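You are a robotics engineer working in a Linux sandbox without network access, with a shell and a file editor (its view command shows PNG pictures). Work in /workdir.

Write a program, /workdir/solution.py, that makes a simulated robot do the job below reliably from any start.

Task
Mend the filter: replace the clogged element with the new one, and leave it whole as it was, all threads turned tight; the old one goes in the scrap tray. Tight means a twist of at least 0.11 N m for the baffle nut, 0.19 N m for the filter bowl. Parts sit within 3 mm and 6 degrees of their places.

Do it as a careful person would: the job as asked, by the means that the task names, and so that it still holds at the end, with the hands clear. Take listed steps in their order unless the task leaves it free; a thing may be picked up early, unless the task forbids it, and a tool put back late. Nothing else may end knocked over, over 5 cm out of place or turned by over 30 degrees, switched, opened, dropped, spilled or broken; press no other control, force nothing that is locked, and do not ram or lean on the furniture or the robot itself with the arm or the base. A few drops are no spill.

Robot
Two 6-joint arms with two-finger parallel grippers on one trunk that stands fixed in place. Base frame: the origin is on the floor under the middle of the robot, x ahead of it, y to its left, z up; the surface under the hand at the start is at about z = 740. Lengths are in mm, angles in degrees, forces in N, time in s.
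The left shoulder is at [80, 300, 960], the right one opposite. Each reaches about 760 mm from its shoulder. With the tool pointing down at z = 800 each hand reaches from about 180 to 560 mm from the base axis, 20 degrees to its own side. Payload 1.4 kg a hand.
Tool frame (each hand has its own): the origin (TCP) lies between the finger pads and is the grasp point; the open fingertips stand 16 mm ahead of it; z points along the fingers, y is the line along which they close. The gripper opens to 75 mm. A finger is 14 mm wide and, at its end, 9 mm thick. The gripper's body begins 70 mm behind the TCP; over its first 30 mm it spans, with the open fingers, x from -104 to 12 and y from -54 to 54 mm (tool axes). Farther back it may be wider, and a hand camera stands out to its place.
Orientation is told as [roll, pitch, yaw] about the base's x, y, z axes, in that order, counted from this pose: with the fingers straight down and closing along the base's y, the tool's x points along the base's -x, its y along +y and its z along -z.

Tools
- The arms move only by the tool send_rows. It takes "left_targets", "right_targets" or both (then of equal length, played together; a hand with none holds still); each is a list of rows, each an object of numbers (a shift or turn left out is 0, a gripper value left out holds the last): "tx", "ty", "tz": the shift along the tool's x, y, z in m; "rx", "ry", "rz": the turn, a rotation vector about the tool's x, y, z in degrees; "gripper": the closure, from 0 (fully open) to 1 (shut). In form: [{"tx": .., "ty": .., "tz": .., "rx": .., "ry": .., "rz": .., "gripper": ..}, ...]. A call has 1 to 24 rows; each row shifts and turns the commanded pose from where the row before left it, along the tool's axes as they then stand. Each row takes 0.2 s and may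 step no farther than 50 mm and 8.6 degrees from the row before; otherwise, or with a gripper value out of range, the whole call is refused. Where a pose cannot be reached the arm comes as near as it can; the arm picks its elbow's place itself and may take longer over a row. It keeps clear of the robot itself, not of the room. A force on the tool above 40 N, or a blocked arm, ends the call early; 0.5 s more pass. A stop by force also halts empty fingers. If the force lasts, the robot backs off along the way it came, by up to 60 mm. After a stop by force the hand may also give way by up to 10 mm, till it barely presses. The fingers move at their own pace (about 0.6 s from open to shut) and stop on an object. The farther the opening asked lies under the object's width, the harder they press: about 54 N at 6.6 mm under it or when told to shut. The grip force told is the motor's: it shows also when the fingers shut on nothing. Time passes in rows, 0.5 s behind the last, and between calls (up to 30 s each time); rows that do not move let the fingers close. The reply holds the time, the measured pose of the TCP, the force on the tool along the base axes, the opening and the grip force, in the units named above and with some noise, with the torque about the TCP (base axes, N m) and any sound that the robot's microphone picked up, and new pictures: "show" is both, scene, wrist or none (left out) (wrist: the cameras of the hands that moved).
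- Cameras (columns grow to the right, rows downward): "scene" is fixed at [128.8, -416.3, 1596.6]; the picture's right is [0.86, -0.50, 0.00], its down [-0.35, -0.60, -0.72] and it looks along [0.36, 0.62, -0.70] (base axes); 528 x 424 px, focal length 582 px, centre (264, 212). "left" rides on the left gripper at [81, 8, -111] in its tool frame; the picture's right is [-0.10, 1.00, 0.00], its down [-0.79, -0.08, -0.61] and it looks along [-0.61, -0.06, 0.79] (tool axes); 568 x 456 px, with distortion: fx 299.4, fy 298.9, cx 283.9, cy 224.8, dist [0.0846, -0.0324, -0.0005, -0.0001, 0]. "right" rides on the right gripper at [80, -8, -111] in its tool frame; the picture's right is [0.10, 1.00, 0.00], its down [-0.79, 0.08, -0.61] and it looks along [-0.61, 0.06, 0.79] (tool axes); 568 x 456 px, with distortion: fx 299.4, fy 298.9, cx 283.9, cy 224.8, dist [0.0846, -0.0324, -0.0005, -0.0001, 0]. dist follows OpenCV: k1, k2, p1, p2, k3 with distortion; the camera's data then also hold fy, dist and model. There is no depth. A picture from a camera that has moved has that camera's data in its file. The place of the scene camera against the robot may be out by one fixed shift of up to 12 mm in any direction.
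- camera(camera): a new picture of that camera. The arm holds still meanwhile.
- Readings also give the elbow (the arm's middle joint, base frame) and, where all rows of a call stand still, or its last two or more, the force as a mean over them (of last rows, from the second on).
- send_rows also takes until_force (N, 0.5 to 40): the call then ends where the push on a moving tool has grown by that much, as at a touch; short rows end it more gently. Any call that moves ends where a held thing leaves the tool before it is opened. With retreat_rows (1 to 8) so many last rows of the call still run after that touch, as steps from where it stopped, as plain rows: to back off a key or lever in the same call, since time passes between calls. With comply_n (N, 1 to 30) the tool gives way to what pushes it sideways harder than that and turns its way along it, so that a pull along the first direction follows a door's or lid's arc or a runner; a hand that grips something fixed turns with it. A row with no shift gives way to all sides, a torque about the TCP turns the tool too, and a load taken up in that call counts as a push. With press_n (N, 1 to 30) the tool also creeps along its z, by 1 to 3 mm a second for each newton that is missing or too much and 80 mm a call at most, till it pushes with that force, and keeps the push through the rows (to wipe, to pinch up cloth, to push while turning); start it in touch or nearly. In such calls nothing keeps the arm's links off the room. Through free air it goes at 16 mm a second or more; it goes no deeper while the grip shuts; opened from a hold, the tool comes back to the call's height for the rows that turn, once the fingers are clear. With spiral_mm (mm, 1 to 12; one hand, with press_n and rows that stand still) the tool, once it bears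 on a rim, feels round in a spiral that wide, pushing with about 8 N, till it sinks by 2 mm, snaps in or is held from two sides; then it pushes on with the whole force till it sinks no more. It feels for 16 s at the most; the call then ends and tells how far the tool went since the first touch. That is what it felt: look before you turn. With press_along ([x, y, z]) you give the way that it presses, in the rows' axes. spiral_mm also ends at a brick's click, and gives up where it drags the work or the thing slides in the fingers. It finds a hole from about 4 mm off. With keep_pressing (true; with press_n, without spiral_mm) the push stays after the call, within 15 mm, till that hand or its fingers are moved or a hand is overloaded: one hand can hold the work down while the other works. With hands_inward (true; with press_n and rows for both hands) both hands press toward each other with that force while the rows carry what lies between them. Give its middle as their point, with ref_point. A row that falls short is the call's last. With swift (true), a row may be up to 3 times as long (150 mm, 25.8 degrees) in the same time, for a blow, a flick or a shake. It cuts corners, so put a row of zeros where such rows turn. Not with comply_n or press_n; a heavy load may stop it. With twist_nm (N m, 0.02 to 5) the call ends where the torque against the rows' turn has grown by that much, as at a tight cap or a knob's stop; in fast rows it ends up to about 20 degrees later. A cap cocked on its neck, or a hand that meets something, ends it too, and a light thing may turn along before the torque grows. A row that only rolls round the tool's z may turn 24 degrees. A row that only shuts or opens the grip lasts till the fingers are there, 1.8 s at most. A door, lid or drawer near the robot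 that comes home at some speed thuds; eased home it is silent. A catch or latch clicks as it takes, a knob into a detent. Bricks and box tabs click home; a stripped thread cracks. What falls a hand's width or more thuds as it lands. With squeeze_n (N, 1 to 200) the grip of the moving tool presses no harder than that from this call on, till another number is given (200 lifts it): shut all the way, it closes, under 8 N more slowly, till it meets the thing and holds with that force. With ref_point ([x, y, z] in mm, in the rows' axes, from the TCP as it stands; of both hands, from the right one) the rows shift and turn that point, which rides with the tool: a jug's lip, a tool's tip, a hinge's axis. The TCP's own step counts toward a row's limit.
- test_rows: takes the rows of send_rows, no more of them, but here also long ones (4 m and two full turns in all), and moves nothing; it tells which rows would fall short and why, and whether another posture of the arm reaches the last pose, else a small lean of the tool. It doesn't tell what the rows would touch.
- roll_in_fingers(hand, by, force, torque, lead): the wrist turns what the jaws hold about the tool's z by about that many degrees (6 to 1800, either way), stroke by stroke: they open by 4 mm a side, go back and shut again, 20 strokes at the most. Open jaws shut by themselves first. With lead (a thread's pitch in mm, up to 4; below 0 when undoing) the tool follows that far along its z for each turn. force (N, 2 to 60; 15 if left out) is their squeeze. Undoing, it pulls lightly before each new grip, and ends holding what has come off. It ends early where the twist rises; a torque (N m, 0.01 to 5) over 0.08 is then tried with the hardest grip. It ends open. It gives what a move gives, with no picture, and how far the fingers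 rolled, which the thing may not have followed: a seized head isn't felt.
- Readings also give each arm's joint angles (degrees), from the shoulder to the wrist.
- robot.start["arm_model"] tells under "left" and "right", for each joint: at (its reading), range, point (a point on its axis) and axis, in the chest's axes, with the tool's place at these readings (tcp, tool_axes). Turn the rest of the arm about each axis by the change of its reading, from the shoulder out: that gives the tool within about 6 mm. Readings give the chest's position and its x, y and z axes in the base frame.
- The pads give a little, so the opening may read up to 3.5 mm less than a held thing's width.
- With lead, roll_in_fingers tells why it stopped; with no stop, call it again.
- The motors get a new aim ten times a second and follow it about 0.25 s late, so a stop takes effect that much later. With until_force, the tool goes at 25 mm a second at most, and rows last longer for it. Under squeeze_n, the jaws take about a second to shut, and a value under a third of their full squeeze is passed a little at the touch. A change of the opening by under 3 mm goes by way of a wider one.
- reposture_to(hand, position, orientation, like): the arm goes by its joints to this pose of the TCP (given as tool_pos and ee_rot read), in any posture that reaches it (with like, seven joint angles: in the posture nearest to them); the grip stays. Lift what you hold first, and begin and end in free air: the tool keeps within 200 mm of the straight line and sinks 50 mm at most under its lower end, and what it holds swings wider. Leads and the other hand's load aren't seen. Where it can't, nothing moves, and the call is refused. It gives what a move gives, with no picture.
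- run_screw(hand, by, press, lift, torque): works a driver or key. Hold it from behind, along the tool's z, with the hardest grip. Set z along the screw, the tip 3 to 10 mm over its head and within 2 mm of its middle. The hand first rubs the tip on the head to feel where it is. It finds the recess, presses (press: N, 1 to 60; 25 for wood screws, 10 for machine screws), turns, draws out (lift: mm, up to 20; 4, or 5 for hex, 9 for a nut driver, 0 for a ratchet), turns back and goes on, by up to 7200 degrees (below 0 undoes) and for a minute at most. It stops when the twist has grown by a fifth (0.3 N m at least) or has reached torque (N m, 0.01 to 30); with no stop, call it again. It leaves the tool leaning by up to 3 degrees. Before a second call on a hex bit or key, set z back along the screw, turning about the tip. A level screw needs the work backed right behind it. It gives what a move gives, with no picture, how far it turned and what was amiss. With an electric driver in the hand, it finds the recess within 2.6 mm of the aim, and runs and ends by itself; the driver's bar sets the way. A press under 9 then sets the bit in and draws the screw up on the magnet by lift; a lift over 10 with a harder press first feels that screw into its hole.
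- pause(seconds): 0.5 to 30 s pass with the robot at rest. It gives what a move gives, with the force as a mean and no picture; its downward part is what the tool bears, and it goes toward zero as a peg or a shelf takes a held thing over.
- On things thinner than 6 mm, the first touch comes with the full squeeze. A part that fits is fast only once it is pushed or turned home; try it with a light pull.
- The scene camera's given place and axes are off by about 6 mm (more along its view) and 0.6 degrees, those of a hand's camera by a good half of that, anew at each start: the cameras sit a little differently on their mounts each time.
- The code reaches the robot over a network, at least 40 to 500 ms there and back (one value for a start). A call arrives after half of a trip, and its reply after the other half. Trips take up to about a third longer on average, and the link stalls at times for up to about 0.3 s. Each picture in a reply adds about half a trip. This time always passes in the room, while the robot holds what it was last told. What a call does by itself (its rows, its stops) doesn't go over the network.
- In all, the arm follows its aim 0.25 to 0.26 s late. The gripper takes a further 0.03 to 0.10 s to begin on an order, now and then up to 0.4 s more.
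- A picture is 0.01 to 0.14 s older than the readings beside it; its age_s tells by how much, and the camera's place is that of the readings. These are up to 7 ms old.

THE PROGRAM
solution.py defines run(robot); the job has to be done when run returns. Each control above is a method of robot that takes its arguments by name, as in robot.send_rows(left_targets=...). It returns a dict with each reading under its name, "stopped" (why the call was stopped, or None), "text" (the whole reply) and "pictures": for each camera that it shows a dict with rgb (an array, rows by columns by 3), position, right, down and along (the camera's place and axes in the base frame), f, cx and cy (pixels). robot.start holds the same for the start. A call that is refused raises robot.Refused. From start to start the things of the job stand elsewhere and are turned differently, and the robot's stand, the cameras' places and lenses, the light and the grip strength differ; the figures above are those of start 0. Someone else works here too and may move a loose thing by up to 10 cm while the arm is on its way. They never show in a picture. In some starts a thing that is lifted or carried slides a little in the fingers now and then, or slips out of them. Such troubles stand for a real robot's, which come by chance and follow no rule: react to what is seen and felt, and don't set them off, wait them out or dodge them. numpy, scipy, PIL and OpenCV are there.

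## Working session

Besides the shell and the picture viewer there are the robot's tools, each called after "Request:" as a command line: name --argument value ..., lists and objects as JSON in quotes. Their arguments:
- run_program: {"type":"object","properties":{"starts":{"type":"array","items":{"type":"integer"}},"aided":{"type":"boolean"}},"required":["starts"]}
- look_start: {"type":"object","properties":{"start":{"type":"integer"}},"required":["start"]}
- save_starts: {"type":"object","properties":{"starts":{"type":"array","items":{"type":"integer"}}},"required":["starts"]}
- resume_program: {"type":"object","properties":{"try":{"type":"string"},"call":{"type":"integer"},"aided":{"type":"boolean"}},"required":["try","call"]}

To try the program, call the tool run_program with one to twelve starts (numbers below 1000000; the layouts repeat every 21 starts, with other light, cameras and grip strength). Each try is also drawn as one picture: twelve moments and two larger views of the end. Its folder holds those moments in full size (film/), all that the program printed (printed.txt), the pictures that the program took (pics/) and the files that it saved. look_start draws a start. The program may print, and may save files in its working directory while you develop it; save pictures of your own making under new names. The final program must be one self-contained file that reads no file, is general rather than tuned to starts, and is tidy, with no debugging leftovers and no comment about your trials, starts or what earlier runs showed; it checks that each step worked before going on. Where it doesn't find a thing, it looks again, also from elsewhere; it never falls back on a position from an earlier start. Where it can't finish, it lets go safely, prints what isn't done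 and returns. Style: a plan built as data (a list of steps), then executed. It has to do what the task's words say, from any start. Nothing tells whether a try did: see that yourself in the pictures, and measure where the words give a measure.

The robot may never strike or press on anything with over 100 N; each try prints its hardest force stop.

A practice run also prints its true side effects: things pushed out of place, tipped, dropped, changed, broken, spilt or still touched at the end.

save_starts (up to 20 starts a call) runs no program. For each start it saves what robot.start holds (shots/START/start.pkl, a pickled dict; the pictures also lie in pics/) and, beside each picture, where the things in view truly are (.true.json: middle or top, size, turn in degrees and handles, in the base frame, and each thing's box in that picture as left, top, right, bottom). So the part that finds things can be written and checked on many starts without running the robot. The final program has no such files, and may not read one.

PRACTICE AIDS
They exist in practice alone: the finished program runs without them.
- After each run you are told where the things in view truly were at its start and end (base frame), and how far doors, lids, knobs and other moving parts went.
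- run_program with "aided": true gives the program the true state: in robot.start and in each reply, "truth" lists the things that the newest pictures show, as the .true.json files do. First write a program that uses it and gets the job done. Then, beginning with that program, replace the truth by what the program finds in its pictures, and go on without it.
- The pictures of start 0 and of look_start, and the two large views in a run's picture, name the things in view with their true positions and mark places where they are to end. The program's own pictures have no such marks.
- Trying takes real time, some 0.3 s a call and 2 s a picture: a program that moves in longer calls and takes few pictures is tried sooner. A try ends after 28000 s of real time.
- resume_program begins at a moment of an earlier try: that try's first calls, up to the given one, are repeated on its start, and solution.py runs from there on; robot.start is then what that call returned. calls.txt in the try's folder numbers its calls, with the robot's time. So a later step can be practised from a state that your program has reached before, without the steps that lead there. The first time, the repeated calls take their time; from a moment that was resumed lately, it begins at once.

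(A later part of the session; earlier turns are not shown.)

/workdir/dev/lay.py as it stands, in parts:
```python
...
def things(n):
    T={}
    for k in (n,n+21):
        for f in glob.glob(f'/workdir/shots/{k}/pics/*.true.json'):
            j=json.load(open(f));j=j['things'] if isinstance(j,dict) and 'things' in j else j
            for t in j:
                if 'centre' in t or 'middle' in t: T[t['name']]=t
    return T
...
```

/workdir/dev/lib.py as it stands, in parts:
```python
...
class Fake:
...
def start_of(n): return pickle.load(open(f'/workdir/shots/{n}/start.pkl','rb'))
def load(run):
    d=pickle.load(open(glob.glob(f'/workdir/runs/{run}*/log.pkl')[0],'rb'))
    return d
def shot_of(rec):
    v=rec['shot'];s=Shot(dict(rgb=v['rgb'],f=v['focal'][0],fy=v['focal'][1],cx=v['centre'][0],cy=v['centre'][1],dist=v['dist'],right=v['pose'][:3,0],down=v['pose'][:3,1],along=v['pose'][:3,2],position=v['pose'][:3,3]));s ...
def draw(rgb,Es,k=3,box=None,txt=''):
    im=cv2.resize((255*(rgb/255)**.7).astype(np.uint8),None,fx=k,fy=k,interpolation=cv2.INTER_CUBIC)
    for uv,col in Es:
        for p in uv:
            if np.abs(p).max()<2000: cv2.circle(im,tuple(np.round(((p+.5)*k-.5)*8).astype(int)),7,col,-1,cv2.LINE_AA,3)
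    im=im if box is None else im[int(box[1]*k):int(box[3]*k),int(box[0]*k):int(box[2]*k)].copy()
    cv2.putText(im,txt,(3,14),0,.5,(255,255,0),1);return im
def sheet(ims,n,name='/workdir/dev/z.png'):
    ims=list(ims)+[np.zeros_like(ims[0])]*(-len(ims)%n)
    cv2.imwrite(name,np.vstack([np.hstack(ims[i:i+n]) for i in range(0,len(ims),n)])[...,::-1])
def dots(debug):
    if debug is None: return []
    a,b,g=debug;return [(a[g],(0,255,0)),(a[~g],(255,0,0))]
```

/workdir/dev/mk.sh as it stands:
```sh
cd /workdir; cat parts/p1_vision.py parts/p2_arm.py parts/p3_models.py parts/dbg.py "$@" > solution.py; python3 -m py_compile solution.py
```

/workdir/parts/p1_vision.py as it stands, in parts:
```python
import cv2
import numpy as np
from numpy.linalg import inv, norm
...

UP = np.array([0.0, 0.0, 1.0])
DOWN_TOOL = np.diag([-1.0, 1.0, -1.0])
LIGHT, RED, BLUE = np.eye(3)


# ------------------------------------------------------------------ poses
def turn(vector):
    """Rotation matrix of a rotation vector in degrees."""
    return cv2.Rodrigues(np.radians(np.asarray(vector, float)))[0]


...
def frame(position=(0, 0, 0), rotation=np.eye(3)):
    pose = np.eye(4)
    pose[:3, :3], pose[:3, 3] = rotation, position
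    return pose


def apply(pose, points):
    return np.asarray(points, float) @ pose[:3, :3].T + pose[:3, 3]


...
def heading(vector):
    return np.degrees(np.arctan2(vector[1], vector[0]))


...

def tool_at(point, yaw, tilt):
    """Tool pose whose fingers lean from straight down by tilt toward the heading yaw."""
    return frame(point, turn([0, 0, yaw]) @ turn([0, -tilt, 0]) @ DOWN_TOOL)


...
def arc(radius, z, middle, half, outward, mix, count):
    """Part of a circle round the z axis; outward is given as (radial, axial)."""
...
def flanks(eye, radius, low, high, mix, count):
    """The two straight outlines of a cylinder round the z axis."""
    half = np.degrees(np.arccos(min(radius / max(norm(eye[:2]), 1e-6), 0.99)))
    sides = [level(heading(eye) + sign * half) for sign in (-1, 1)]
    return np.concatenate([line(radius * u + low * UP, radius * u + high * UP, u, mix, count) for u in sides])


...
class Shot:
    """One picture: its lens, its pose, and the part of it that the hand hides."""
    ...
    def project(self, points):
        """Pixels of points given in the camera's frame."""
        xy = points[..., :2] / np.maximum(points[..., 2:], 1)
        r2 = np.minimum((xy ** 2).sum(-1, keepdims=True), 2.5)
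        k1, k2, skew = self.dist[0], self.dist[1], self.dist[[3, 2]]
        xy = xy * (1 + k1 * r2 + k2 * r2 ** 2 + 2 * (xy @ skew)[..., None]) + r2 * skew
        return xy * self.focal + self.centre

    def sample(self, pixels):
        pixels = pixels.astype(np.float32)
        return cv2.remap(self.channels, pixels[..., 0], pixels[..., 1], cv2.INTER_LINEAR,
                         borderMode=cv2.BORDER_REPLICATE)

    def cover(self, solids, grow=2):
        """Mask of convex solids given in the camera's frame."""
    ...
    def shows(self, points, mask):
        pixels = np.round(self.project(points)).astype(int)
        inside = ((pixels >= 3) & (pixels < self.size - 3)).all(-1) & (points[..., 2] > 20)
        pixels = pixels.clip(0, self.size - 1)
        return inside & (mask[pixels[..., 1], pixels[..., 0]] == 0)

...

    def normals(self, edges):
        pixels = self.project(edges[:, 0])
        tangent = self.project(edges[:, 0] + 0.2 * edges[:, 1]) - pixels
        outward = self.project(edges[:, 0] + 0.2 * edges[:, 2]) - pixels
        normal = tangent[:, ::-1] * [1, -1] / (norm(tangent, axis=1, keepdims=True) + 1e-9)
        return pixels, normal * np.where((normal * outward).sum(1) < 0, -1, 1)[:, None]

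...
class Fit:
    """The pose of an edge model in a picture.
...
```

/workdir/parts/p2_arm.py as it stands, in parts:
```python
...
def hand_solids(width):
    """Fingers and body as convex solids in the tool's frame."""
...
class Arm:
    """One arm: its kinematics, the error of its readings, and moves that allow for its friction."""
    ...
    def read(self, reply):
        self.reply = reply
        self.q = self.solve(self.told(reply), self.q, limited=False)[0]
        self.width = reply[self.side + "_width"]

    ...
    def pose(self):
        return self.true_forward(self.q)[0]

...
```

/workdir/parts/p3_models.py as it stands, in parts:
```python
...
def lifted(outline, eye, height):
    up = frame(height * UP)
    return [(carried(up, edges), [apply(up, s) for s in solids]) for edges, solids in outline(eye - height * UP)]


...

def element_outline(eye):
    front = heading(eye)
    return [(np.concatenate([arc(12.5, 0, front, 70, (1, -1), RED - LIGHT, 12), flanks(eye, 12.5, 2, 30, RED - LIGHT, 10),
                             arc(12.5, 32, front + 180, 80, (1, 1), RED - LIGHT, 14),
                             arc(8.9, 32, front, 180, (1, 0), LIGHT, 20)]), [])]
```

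```bash
cd /workdir && cp -r parts dev/parts_old && python3 - <<'E'
import re
p=open('parts/p1_vision.py').read()
p=p.replace('''import cv2
import numpy as np''','''from dataclasses import dataclass
from typing import Callable

import cv2
import numpy as np''')
p=p.replace('''UP = np.array([0.0, 0.0, 1.0])
''','''TABLE = 740.0
UP = np.array([0.0, 0.0, 1.0])
''')
p=p.replace('''def tool_at(point, yaw, tilt):''','''def wrapped(angle):
    return (angle + 180) % 360 - 180


def apart(one, other):
    """Level distance between points."""
    return norm((one - other)[..., :2], axis=-1)


def tool_at(point, yaw, tilt):''')
p=p.replace('''    def normals(self, edges):''','''    def surfaces(self):
        """Masks of the brown table, of white paper and of the red tray."""
        light, red, blue = np.moveaxis(cv2.GaussianBlur(self.channels, (0, 0), 1.2), 2, 0)
        red, blue = red / (light + 1), blue / (light + 1)
        brownish = (red > 0.03) & (red < 0.4) & (blue < -0.17) & (blue > -0.55) & (light > 40) & (self.hidden == 0)
        if brownish.sum() < 1000:
            return dict(table=brownish, paper=brownish & False, tray=red > 0.55)
        bright, warm = np.median(light[brownish]), red - np.median(red[brownish])
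        cool = blue - np.median(blue[brownish])
        return dict(table=(np.hypot(warm, cool) < 0.075) & (light > 0.3 * bright),
                    paper=(np.hypot(warm + 0.15, cool - 0.2) < 0.1) & (light > bright), tray=red > 0.55)

    def marks(self, points, mask):
        """Which points of the room lie in the mask, and which can be seen at all."""
        points = apply(inv(self.pose), points)
        return self.shows(points, self.hidden | ~mask), self.shows(points, self.hidden)

    def normals(self, edges):''')
p+='''

def fit_near(shot, outline, pose, spread, reach=14):
    """Fits an outline to a thing expected at pose; spread is the expected error in the thing's own axes."""
    fit = Fit(shot, outline, lambda x: inv(shot.pose) @ pose @ frame(x[:3], turn(x[3:])), np.diag(spread) ** 2, reach)
    fit.pose = shot.pose @ fit.view(fit.x)
    note_fit("near", fit)
    return fit


def likely_spots(shot, outline, count=4):
    """The places on the table where a round, upright thing best matches the picture."""
    eye = shot.pose[:3, 3]
    pixels = np.stack(np.meshgrid(*[np.arange(0.0, size, 3) for size in shot.size]), -1).reshape(-1, 1, 2)
    flat = cv2.undistortPoints((pixels - shot.centre) / shot.focal, np.eye(3), shot.dist)[:, 0]
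    rays = np.c_[flat, np.ones(len(flat))] @ shot.pose[:3, :3].T
    rays = rays[(rays[:, 2] < -0.3 * norm(rays, axis=1)) & (norm(rays[:, :2], axis=1) > 0.05)]
    spots = eye + rays * (TABLE - eye[2]) / rays[:, 2:]
    away = rays * [1, 1, 0] / norm(rays[:, :2], axis=1, keepdims=True)
    axes = np.stack([away, np.cross(UP, away), 0 * away + UP], 1) @ shot.pose[:3, :3]
    edges = np.concatenate([layer for layer, _ in outline(np.array([-200, 0, eye[2] - TABLE]))])[::2]
    points = apply(inv(shot.pose), spots)[:, None] + edges[:, 0] @ axes
    outward = edges[:, 2] @ axes * points[..., 2:] * 2 / shot.focal[0]
    contrast = shot.sample(shot.project(points + outward)) - shot.sample(shot.project(points - outward))
    merit = (np.einsum("ijk,jk->ij", contrast, edges[:, 3]).clip(-10, 20) * shot.shows(points, shot.hidden)).mean(1)
    best = []
    while len(best) < count and merit.max() > 7:
        best.append(spots[merit.argmax()])
        merit[apart(spots, best[-1]) < 30] = 0
    return best
'''
open('parts/p1_vision.py','w').write(p)
E
cat > dev/t.py <<'E'
import sys,time;sys.path.insert(0,'/workdir/dev')
from lib import *
from lay import things
note_fit=lambda *a:None
import lib;lib.note_fit=note_fit
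def test(sh,T,name):
    t=time.time();out=[]
    for nm,ol in (('element',element_outline),('filter bowl',lambda e:lifted(bowl_outline,e,58))):
        for sp in likely_spots(sh,ol):
            f=fit_near(sh,ol,frame(sp),[8,8,4,2,2,.01],6)
            if f.share>.45: out.append(f"{nm[:3]} {f.share:.2f}/{f.count} err {apart(f.pose[:3,3],np.array(T[nm]['centre'])) if nm in T else -1:.0f}")
    print(name,out,f"{time.time()-t:.1f}s")
for n in range(0,40):
    s=start_of(n);T=things(n%21)
    for h in ('left','right'):
        a=Arm(Fake(s),h);sh=Shot(s['pictures'][h]);sh.hidden=sh.cover([apply(inv(a.mount),x) for x in hand_solids(a.width)],3)
        test(sh,T,f"{n}{h[0]}")
d=load('008')
for i in range(5): test(shot_of(d['shots'][i]),things(3),f"008#{i}")
E
python3 dev/t.py | grep -v '\[\]'
```

```text
0l ['ele 0.48/14 err 452', 'ele 0.58/38 err 3', 'fil 0.98/40 err 3'] 2.2s
0r ['ele 0.52/33 err 653'] 2.0s
1l ['ele 0.61/40 err 3'] 2.0s
2l ['ele 0.64/9 err 279', 'fil 0.98/48 err 13'] 1.8s
2r ['ele 0.68/45 err 16'] 1.5s
4l ['ele 0.45/30 err 7', 'fil 1.00/43 err 4'] 1.8s
4r ['ele 0.65/43 err 15'] 1.5s
5l ['fil 1.00/23 err 23'] 1.4s
5r ['ele 0.79/52 err 14'] 1.4s
6r ['ele 0.74/49 err 3', 'ele 0.45/24 err 198', 'ele 0.45/30 err 373', 'fil 0.46/26 err 346'] 1.7s
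7l ['fil 1.00/36 err 9'] 1.9s
7r ['ele 0.61/40 err 7'] 1.4s
9r ['ele 0.73/48 err 10'] 1.6s
11r ['ele 0.55/26 err 179', 'ele 0.48/32 err 250', 'fil 1.00/36 err 3'] 1.5s
12r ['ele 0.57/16 err 280'] 1.4s
13r ['ele 0.80/39 err 4'] 1.5s
16r ['ele 0.73/48 err 8'] 1.7s
17l ['ele 0.46/19 err 458', 'fil 1.00/29 err 7'] 1.7s
18r ['ele 0.65/43 err 2'] 1.7s
19l ['ele 0.95/18 err 362'] 1.5s
21l ['ele 0.55/36 err 9', 'ele 0.46/17 err 475', 'fil 1.00/36 err 11'] 1.4s
21r ['ele 0.62/23 err 653'] 1.2s
22l ['ele 0.58/38 err 4'] 1.6s
22r ['ele 0.46/30 err 670', 'ele 0.46/19 err 717'] 1.4s
23l ['ele 0.45/30 err 163', 'fil 0.98/44 err 10'] 1.5s
23r ['ele 0.65/43 err 10'] 1.5s
24l ['ele 0.90/18 err 465'] 1.6s
25l ['ele 0.45/30 err 4', 'fil 0.98/41 err 5'] 1.6s
25r ['ele 0.56/37 err 21'] 1.4s
26r ['ele 0.80/53 err 13', 'ele 0.55/17 err 377'] 1.3s
27r ['ele 0.68/45 err 3'] 1.8s
28l ['ele 0.53/35 err 279', 'fil 0.94/33 err 6'] 2.0s
28r ['ele 0.73/48 err 14'] 1.2s
30r ['ele 0.65/43 err 9'] 1.2s
32r ['ele 0.63/24 err 17', 'fil 1.00/35 err 8'] 1.5s
33l ['ele 0.47/21 err 553'] 1.2s
33r ['ele 0.47/31 err 438'] 1.3s
34r ['ele 0.85/39 err 12'] 1.1s
36r ['ele 0.47/31 err 288'] 1.2s
37r ['ele 0.74/49 err 6'] 1.2s
38l ['fil 1.00/34 err 9'] 1.1s
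38r ['ele 0.53/20 err 739'] 1.2s
39l ['ele 0.54/19 err 137'] 1.3s
39r ['ele 0.70/46 err 8', 'ele 0.48/32 err 376', 'ele 0.46/29 err 268'] 1.5s
008#0 ['ele 0.64/42 err 18', 'ele 0.45/30 err 332', 'ele 0.45/30 err 680', 'fil 0.96/54 err 15'] 1.9s
008#1 ['ele 0.74/49 err 16', 'ele 0.47/31 err 303', 'ele 0.50/33 err 172', 'ele 0.52/34 err 340', 'fil 0.95/53 err 10'] 2.2s
008#2 ['ele 0.68/45 err 16', 'fil 0.98/55 err 8'] 2.1s
008#3 ['ele 0.76/50 err 15', 'ele 0.55/36 err 309', 'ele 0.47/31 err 330', 'ele 0.45/30 err 331', 'fil 0.96/54 err 7'] 1.8s
008#4 ['ele 0.50/33 err 436', 'ele 0.50/33 err 454', 'fil 0.98/51 err 9'] 1.4s
```

```bash
cd /workdir && cat > dev/t.py <<'E'
import sys,time;sys.path.insert(0,'/workdir/dev')
from lib import *
from lay import things
note_fit=lambda *a:None
import lib;lib.note_fit=note_fit
ims=[]
def test(sh,T,name):
    for sp in likely_spots(sh,element_outline):
        if apart(sp,np.array(T['element']['centre']))<35:
            f=fit_near(sh,element_outline,frame(sp),[8,8,4,2,2,.01],6)
            c=f.debug[0].mean(0).round().clip(32,[536,424]);b=[c[0]-32,c[1]-32,c[0]+32,c[1]+32]
            ims.append(draw(sh.rgb,dots(f.debug),6,b,f"{name} {f.share:.2f}"));return
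for n,h in ((0,'left'),(1,'left'),(2,'right'),(4,'left'),(7,'right'),(18,'right'),(25,'right'),(16,'right')):
    s=start_of(n);T=things(n%21)
    a=Arm(Fake(s),h);sh=Shot(s['pictures'][h]);sh.hidden=sh.cover([apply(inv(a.mount),x) for x in hand_solids(a.width)],3)
    test(sh,T,f"{n}{h[0]}")
d=load('008')
for i in range(4): test(shot_of(d['shots'][i]),things(3),f"008#{i}")
sheet(ims,4)
E
python3 dev/t.py
```

```text
(no output)
```

View /workdir/dev/z.png

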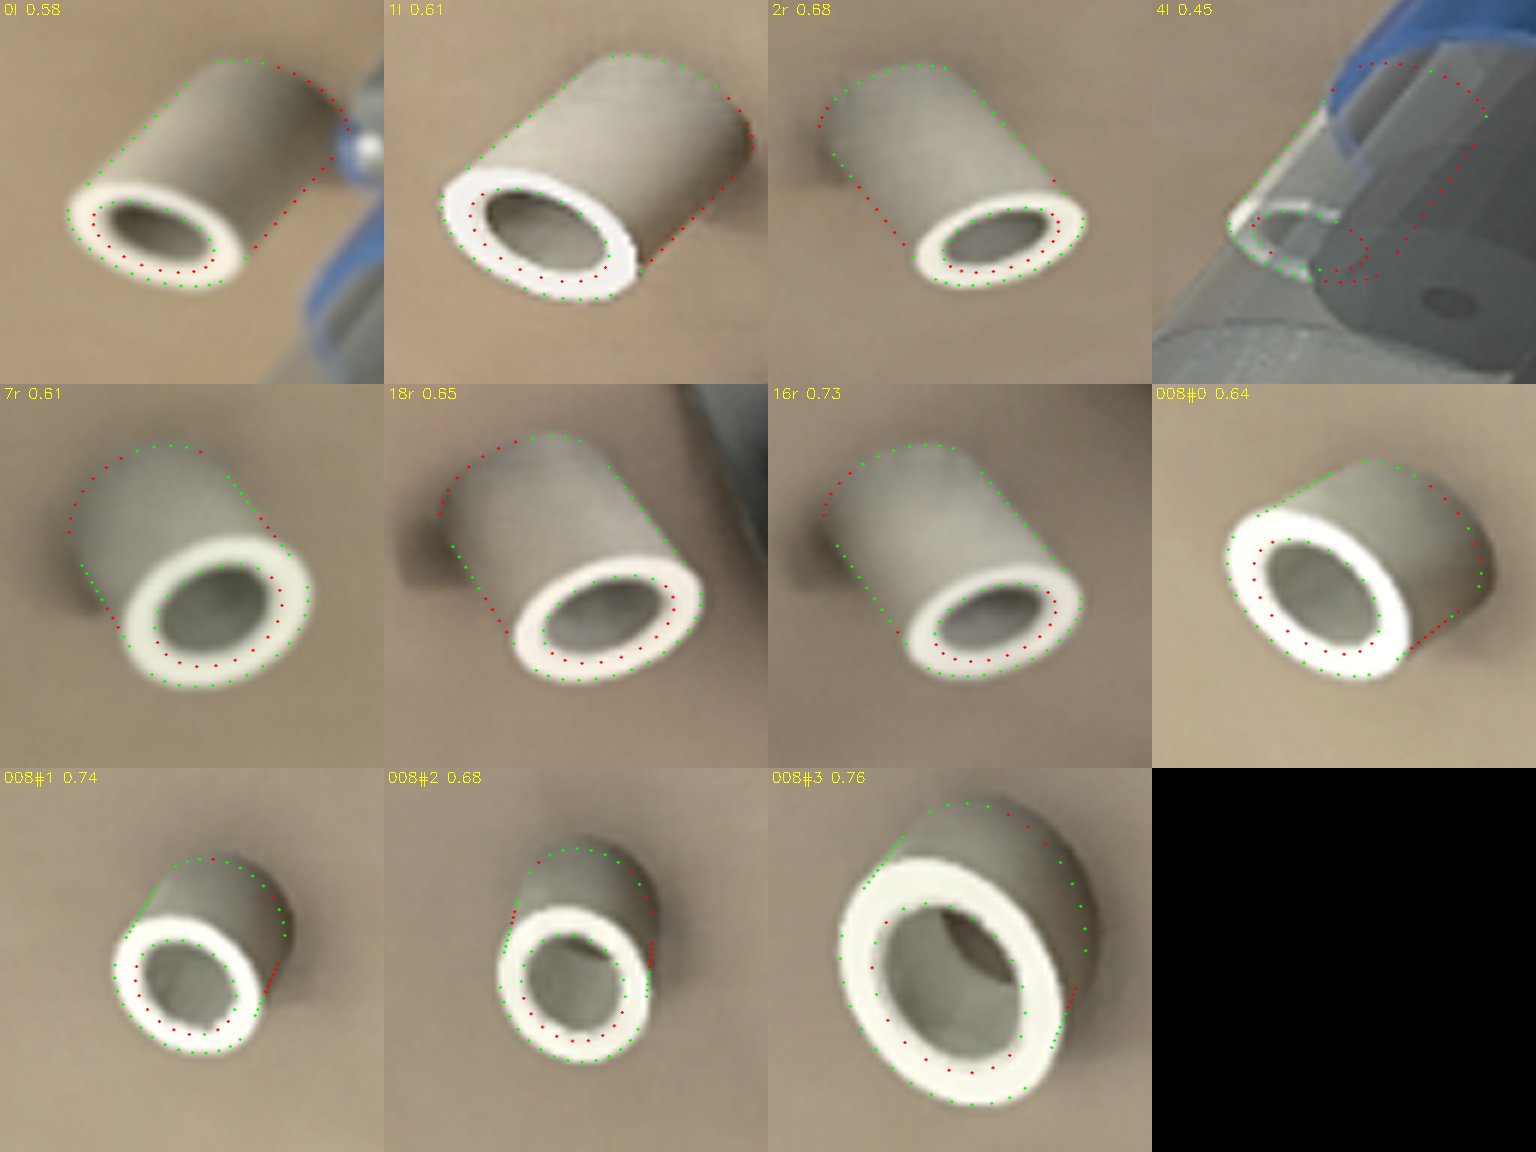

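```bash
cd /workdir && python3 - <<'E'
p=open('parts/p3_models.py').read()
p=p[:p.index('def element_outline')]+'''def element_outline(eye):
    """The white element: its bright top face, and its grey wall against the warmer table."""
    front = heading(eye)
    return [(np.concatenate([arc(12.5, 32, front, 180, (1, 0), -LIGHT, 24), arc(8, 32, front, 180, (1, 0), LIGHT, 20),
                             arc(12.5, 0, front, 70, (1, -1), WARM, 8), flanks(eye, 12.5, 2, 28, WARM, 5)]), [])]
'''
open('parts/p3_models.py','w').write(p)
p=open('parts/p1_vision.py').read()
p=p.replace('''LIGHT, RED, BLUE = np.eye(3)
''','''LIGHT, RED, BLUE = np.eye(3)
WARM = RED - 0.5 * BLUE
''')
open('parts/p1_vision.py','w').write(p)
E
python3 dev/t.py; cat > dev/t2.py <<'E'
import sys,time;sys.path.insert(0,'/workdir/dev')
from lib import *
from lay import things
note_fit=lambda *a:None
import lib;lib.note_fit=note_fit
def test(sh,T,name):
    t=time.time();out=[]
    for nm,ol in (('element',element_outline),('baffle nut',nut_outline)):
        for sp in likely_spots(sh,ol):
            f=fit_near(sh,ol,frame(sp),[8,8,4,2,2,.01],6)
            if f.share>.55: out.append(f"{nm[:3]} {f.share:.2f}/{f.count} err {apart(f.pose[:3,3],np.array(T[nm]['centre'])) if nm in T else -1:.0f} z{f.pose[2,3]:.0f}")
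    print(name,out)
for n in range(0,40):
    s=start_of(n);T=things(n%21)
    for h in ('left','right'):
        a=Arm(Fake(s),h);sh=Shot(s['pictures'][h]);sh.hidden=sh.cover([apply(inv(a.mount),x) for x in hand_solids(a.width)],3)
        test(sh,T,f"{n}{h[0]}")
d=load('008')
for i in range(5): test(shot_of(d['shots'][i]),things(3),f"008#{i}")
E
python3 dev/t2.py | grep -v '\[\]'
```

```text
0l ['ele 0.84/52 err 3 z738']
0r ['baf 0.59/23 err 587 z744', 'baf 0.73/22 err 744 z741']
1l ['ele 0.89/55 err 3 z734']
1r ['baf 0.58/28 err 269 z738']
2r ['ele 1.00/62 err 15 z741', 'baf 0.61/17 err 292 z739']
3l ['baf 0.56/27 err 193 z744']
3r ['baf 0.65/22 err 481 z737']
4l ['baf 0.56/27 err 28 z737']
4r ['ele 0.84/52 err 23 z730', 'baf 0.64/14 err 233 z741']
5l ['baf 0.58/28 err 290 z741', 'baf 0.56/24 err 7 z743']
5r ['ele 0.94/58 err 10 z745', 'baf 0.61/17 err 375 z739']
6l ['baf 0.58/28 err 146 z743']
6r ['ele 0.92/57 err 3 z733', 'baf 0.60/24 err 572 z744']
7l ['baf 0.58/28 err 38 z740']
7r ['ele 0.92/57 err 2 z739', 'baf 0.58/28 err 598 z741']
8l ['baf 0.58/28 err 166 z741']
8r ['baf 0.69/25 err 300 z739']
9l ['baf 0.60/29 err 316 z741', 'baf 0.58/21 err 168 z742']
9r ['ele 0.95/59 err 8 z737']
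10l ['baf 0.65/31 err 349 z738']
11l ['baf 0.68/27 err 213 z739']
11r ['ele 0.90/38 err 6 z741', 'baf 0.56/27 err 263 z744', 'baf 0.60/29 err 41 z738', 'baf 0.56/20 err 273 z743']
12l ['baf 0.90/19 err 460 z748']
12r ['baf 0.56/27 err 246 z742']
13r ['ele 0.93/43 err 2 z739', 'baf 0.58/28 err 637 z742']
14l ['baf 0.58/28 err 178 z743']
14r ['baf 0.74/25 err 648 z741', 'baf 0.65/17 err 274 z741']
15l ['baf 0.58/28 err 301 z740']
16l ['baf 0.56/27 err 132 z742']
16r ['ele 0.85/53 err 9 z738']
17r ['baf 0.56/27 err 598 z738', 'baf 0.62/20 err 182 z742']
18l ['baf 0.56/27 err 141 z741']
18r ['ele 0.94/58 err 4 z739', 'baf 0.57/23 err 153 z745']
19l ['baf 0.56/27 err 136 z741', 'baf 0.63/29 err 490 z743']
20r ['baf 0.65/22 err 605 z739']
21l ['ele 0.81/50 err 8 z737', 'baf 0.61/17 err 311 z741']
22l ['ele 0.87/54 err 4 z735', 'baf 0.58/28 err 121 z736']
23l ['baf 0.62/18 err 166 z742']
23r ['ele 0.87/54 err 11 z737', 'baf 0.70/23 err 793 z743']
24l ['baf 0.58/28 err 153 z742', 'baf 0.56/25 err 302 z742', 'baf 0.58/15 err 505 z747']
25l ['baf 0.56/27 err 319 z736']
25r ['ele 0.71/44 err 30 z730']
26l ['baf 0.56/27 err 53 z742', 'baf 0.56/27 err 299 z740']
26r ['ele 0.98/61 err 8 z743']
27r ['ele 0.90/56 err 2 z738']
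28r ['ele 0.98/61 err 8 z744', 'baf 0.61/19 err 605 z741', 'baf 0.56/27 err 596 z735', 'baf 0.59/20 err 687 z740']
29l ['baf 0.58/28 err 150 z743']
30l ['baf 0.62/30 err 166 z742', 'baf 0.68/21 err 187 z740']
30r ['ele 0.82/51 err 8 z737']
31l ['baf 0.58/15 err 435 z740', 'baf 0.73/19 err 176 z742']
32l ['baf 0.56/27 err 162 z743', 'baf 0.68/19 err 324 z738', 'baf 0.55/16 err 211 z742', 'baf 0.68/19 err 399 z738']
32r ['ele 0.89/33 err 9 z742']
33l ['baf 0.56/27 err 151 z743', 'baf 0.72/34 err 497 z740']
34r ['ele 0.91/40 err 8 z742', 'baf 0.59/26 err 647 z741', 'baf 0.67/14 err 616 z742']
35l ['baf 0.69/24 err 437 z750']
35r ['baf 0.64/27 err 647 z742']
37r ['ele 0.89/55 err 9 z733', 'baf 0.61/22 err 256 z742']
39l ['baf 0.58/28 err 142 z744']
39r ['ele 0.95/59 err 6 z739']
008#0 ['ele 0.97/60 err 12 z741', 'baf 0.67/32 err 245 z740', 'baf 0.56/27 err 274 z738']
008#1 ['ele 0.94/58 err 10 z740', 'baf 0.60/29 err 53 z737', 'baf 0.62/30 err 43 z739']
008#2 ['ele 0.95/59 err 10 z742', 'baf 0.64/7 err 831 z741', 'baf 0.77/37 err 282 z738', 'baf 0.56/27 err 952 z744']
008#3 ['ele 0.90/56 err 10 z741', 'baf 0.69/33 err 224 z741']
008#4 ['baf 0.60/29 err 399 z741', 'baf 0.75/36 err 275 z741', 'baf 0.58/19 err 337 z745']
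```

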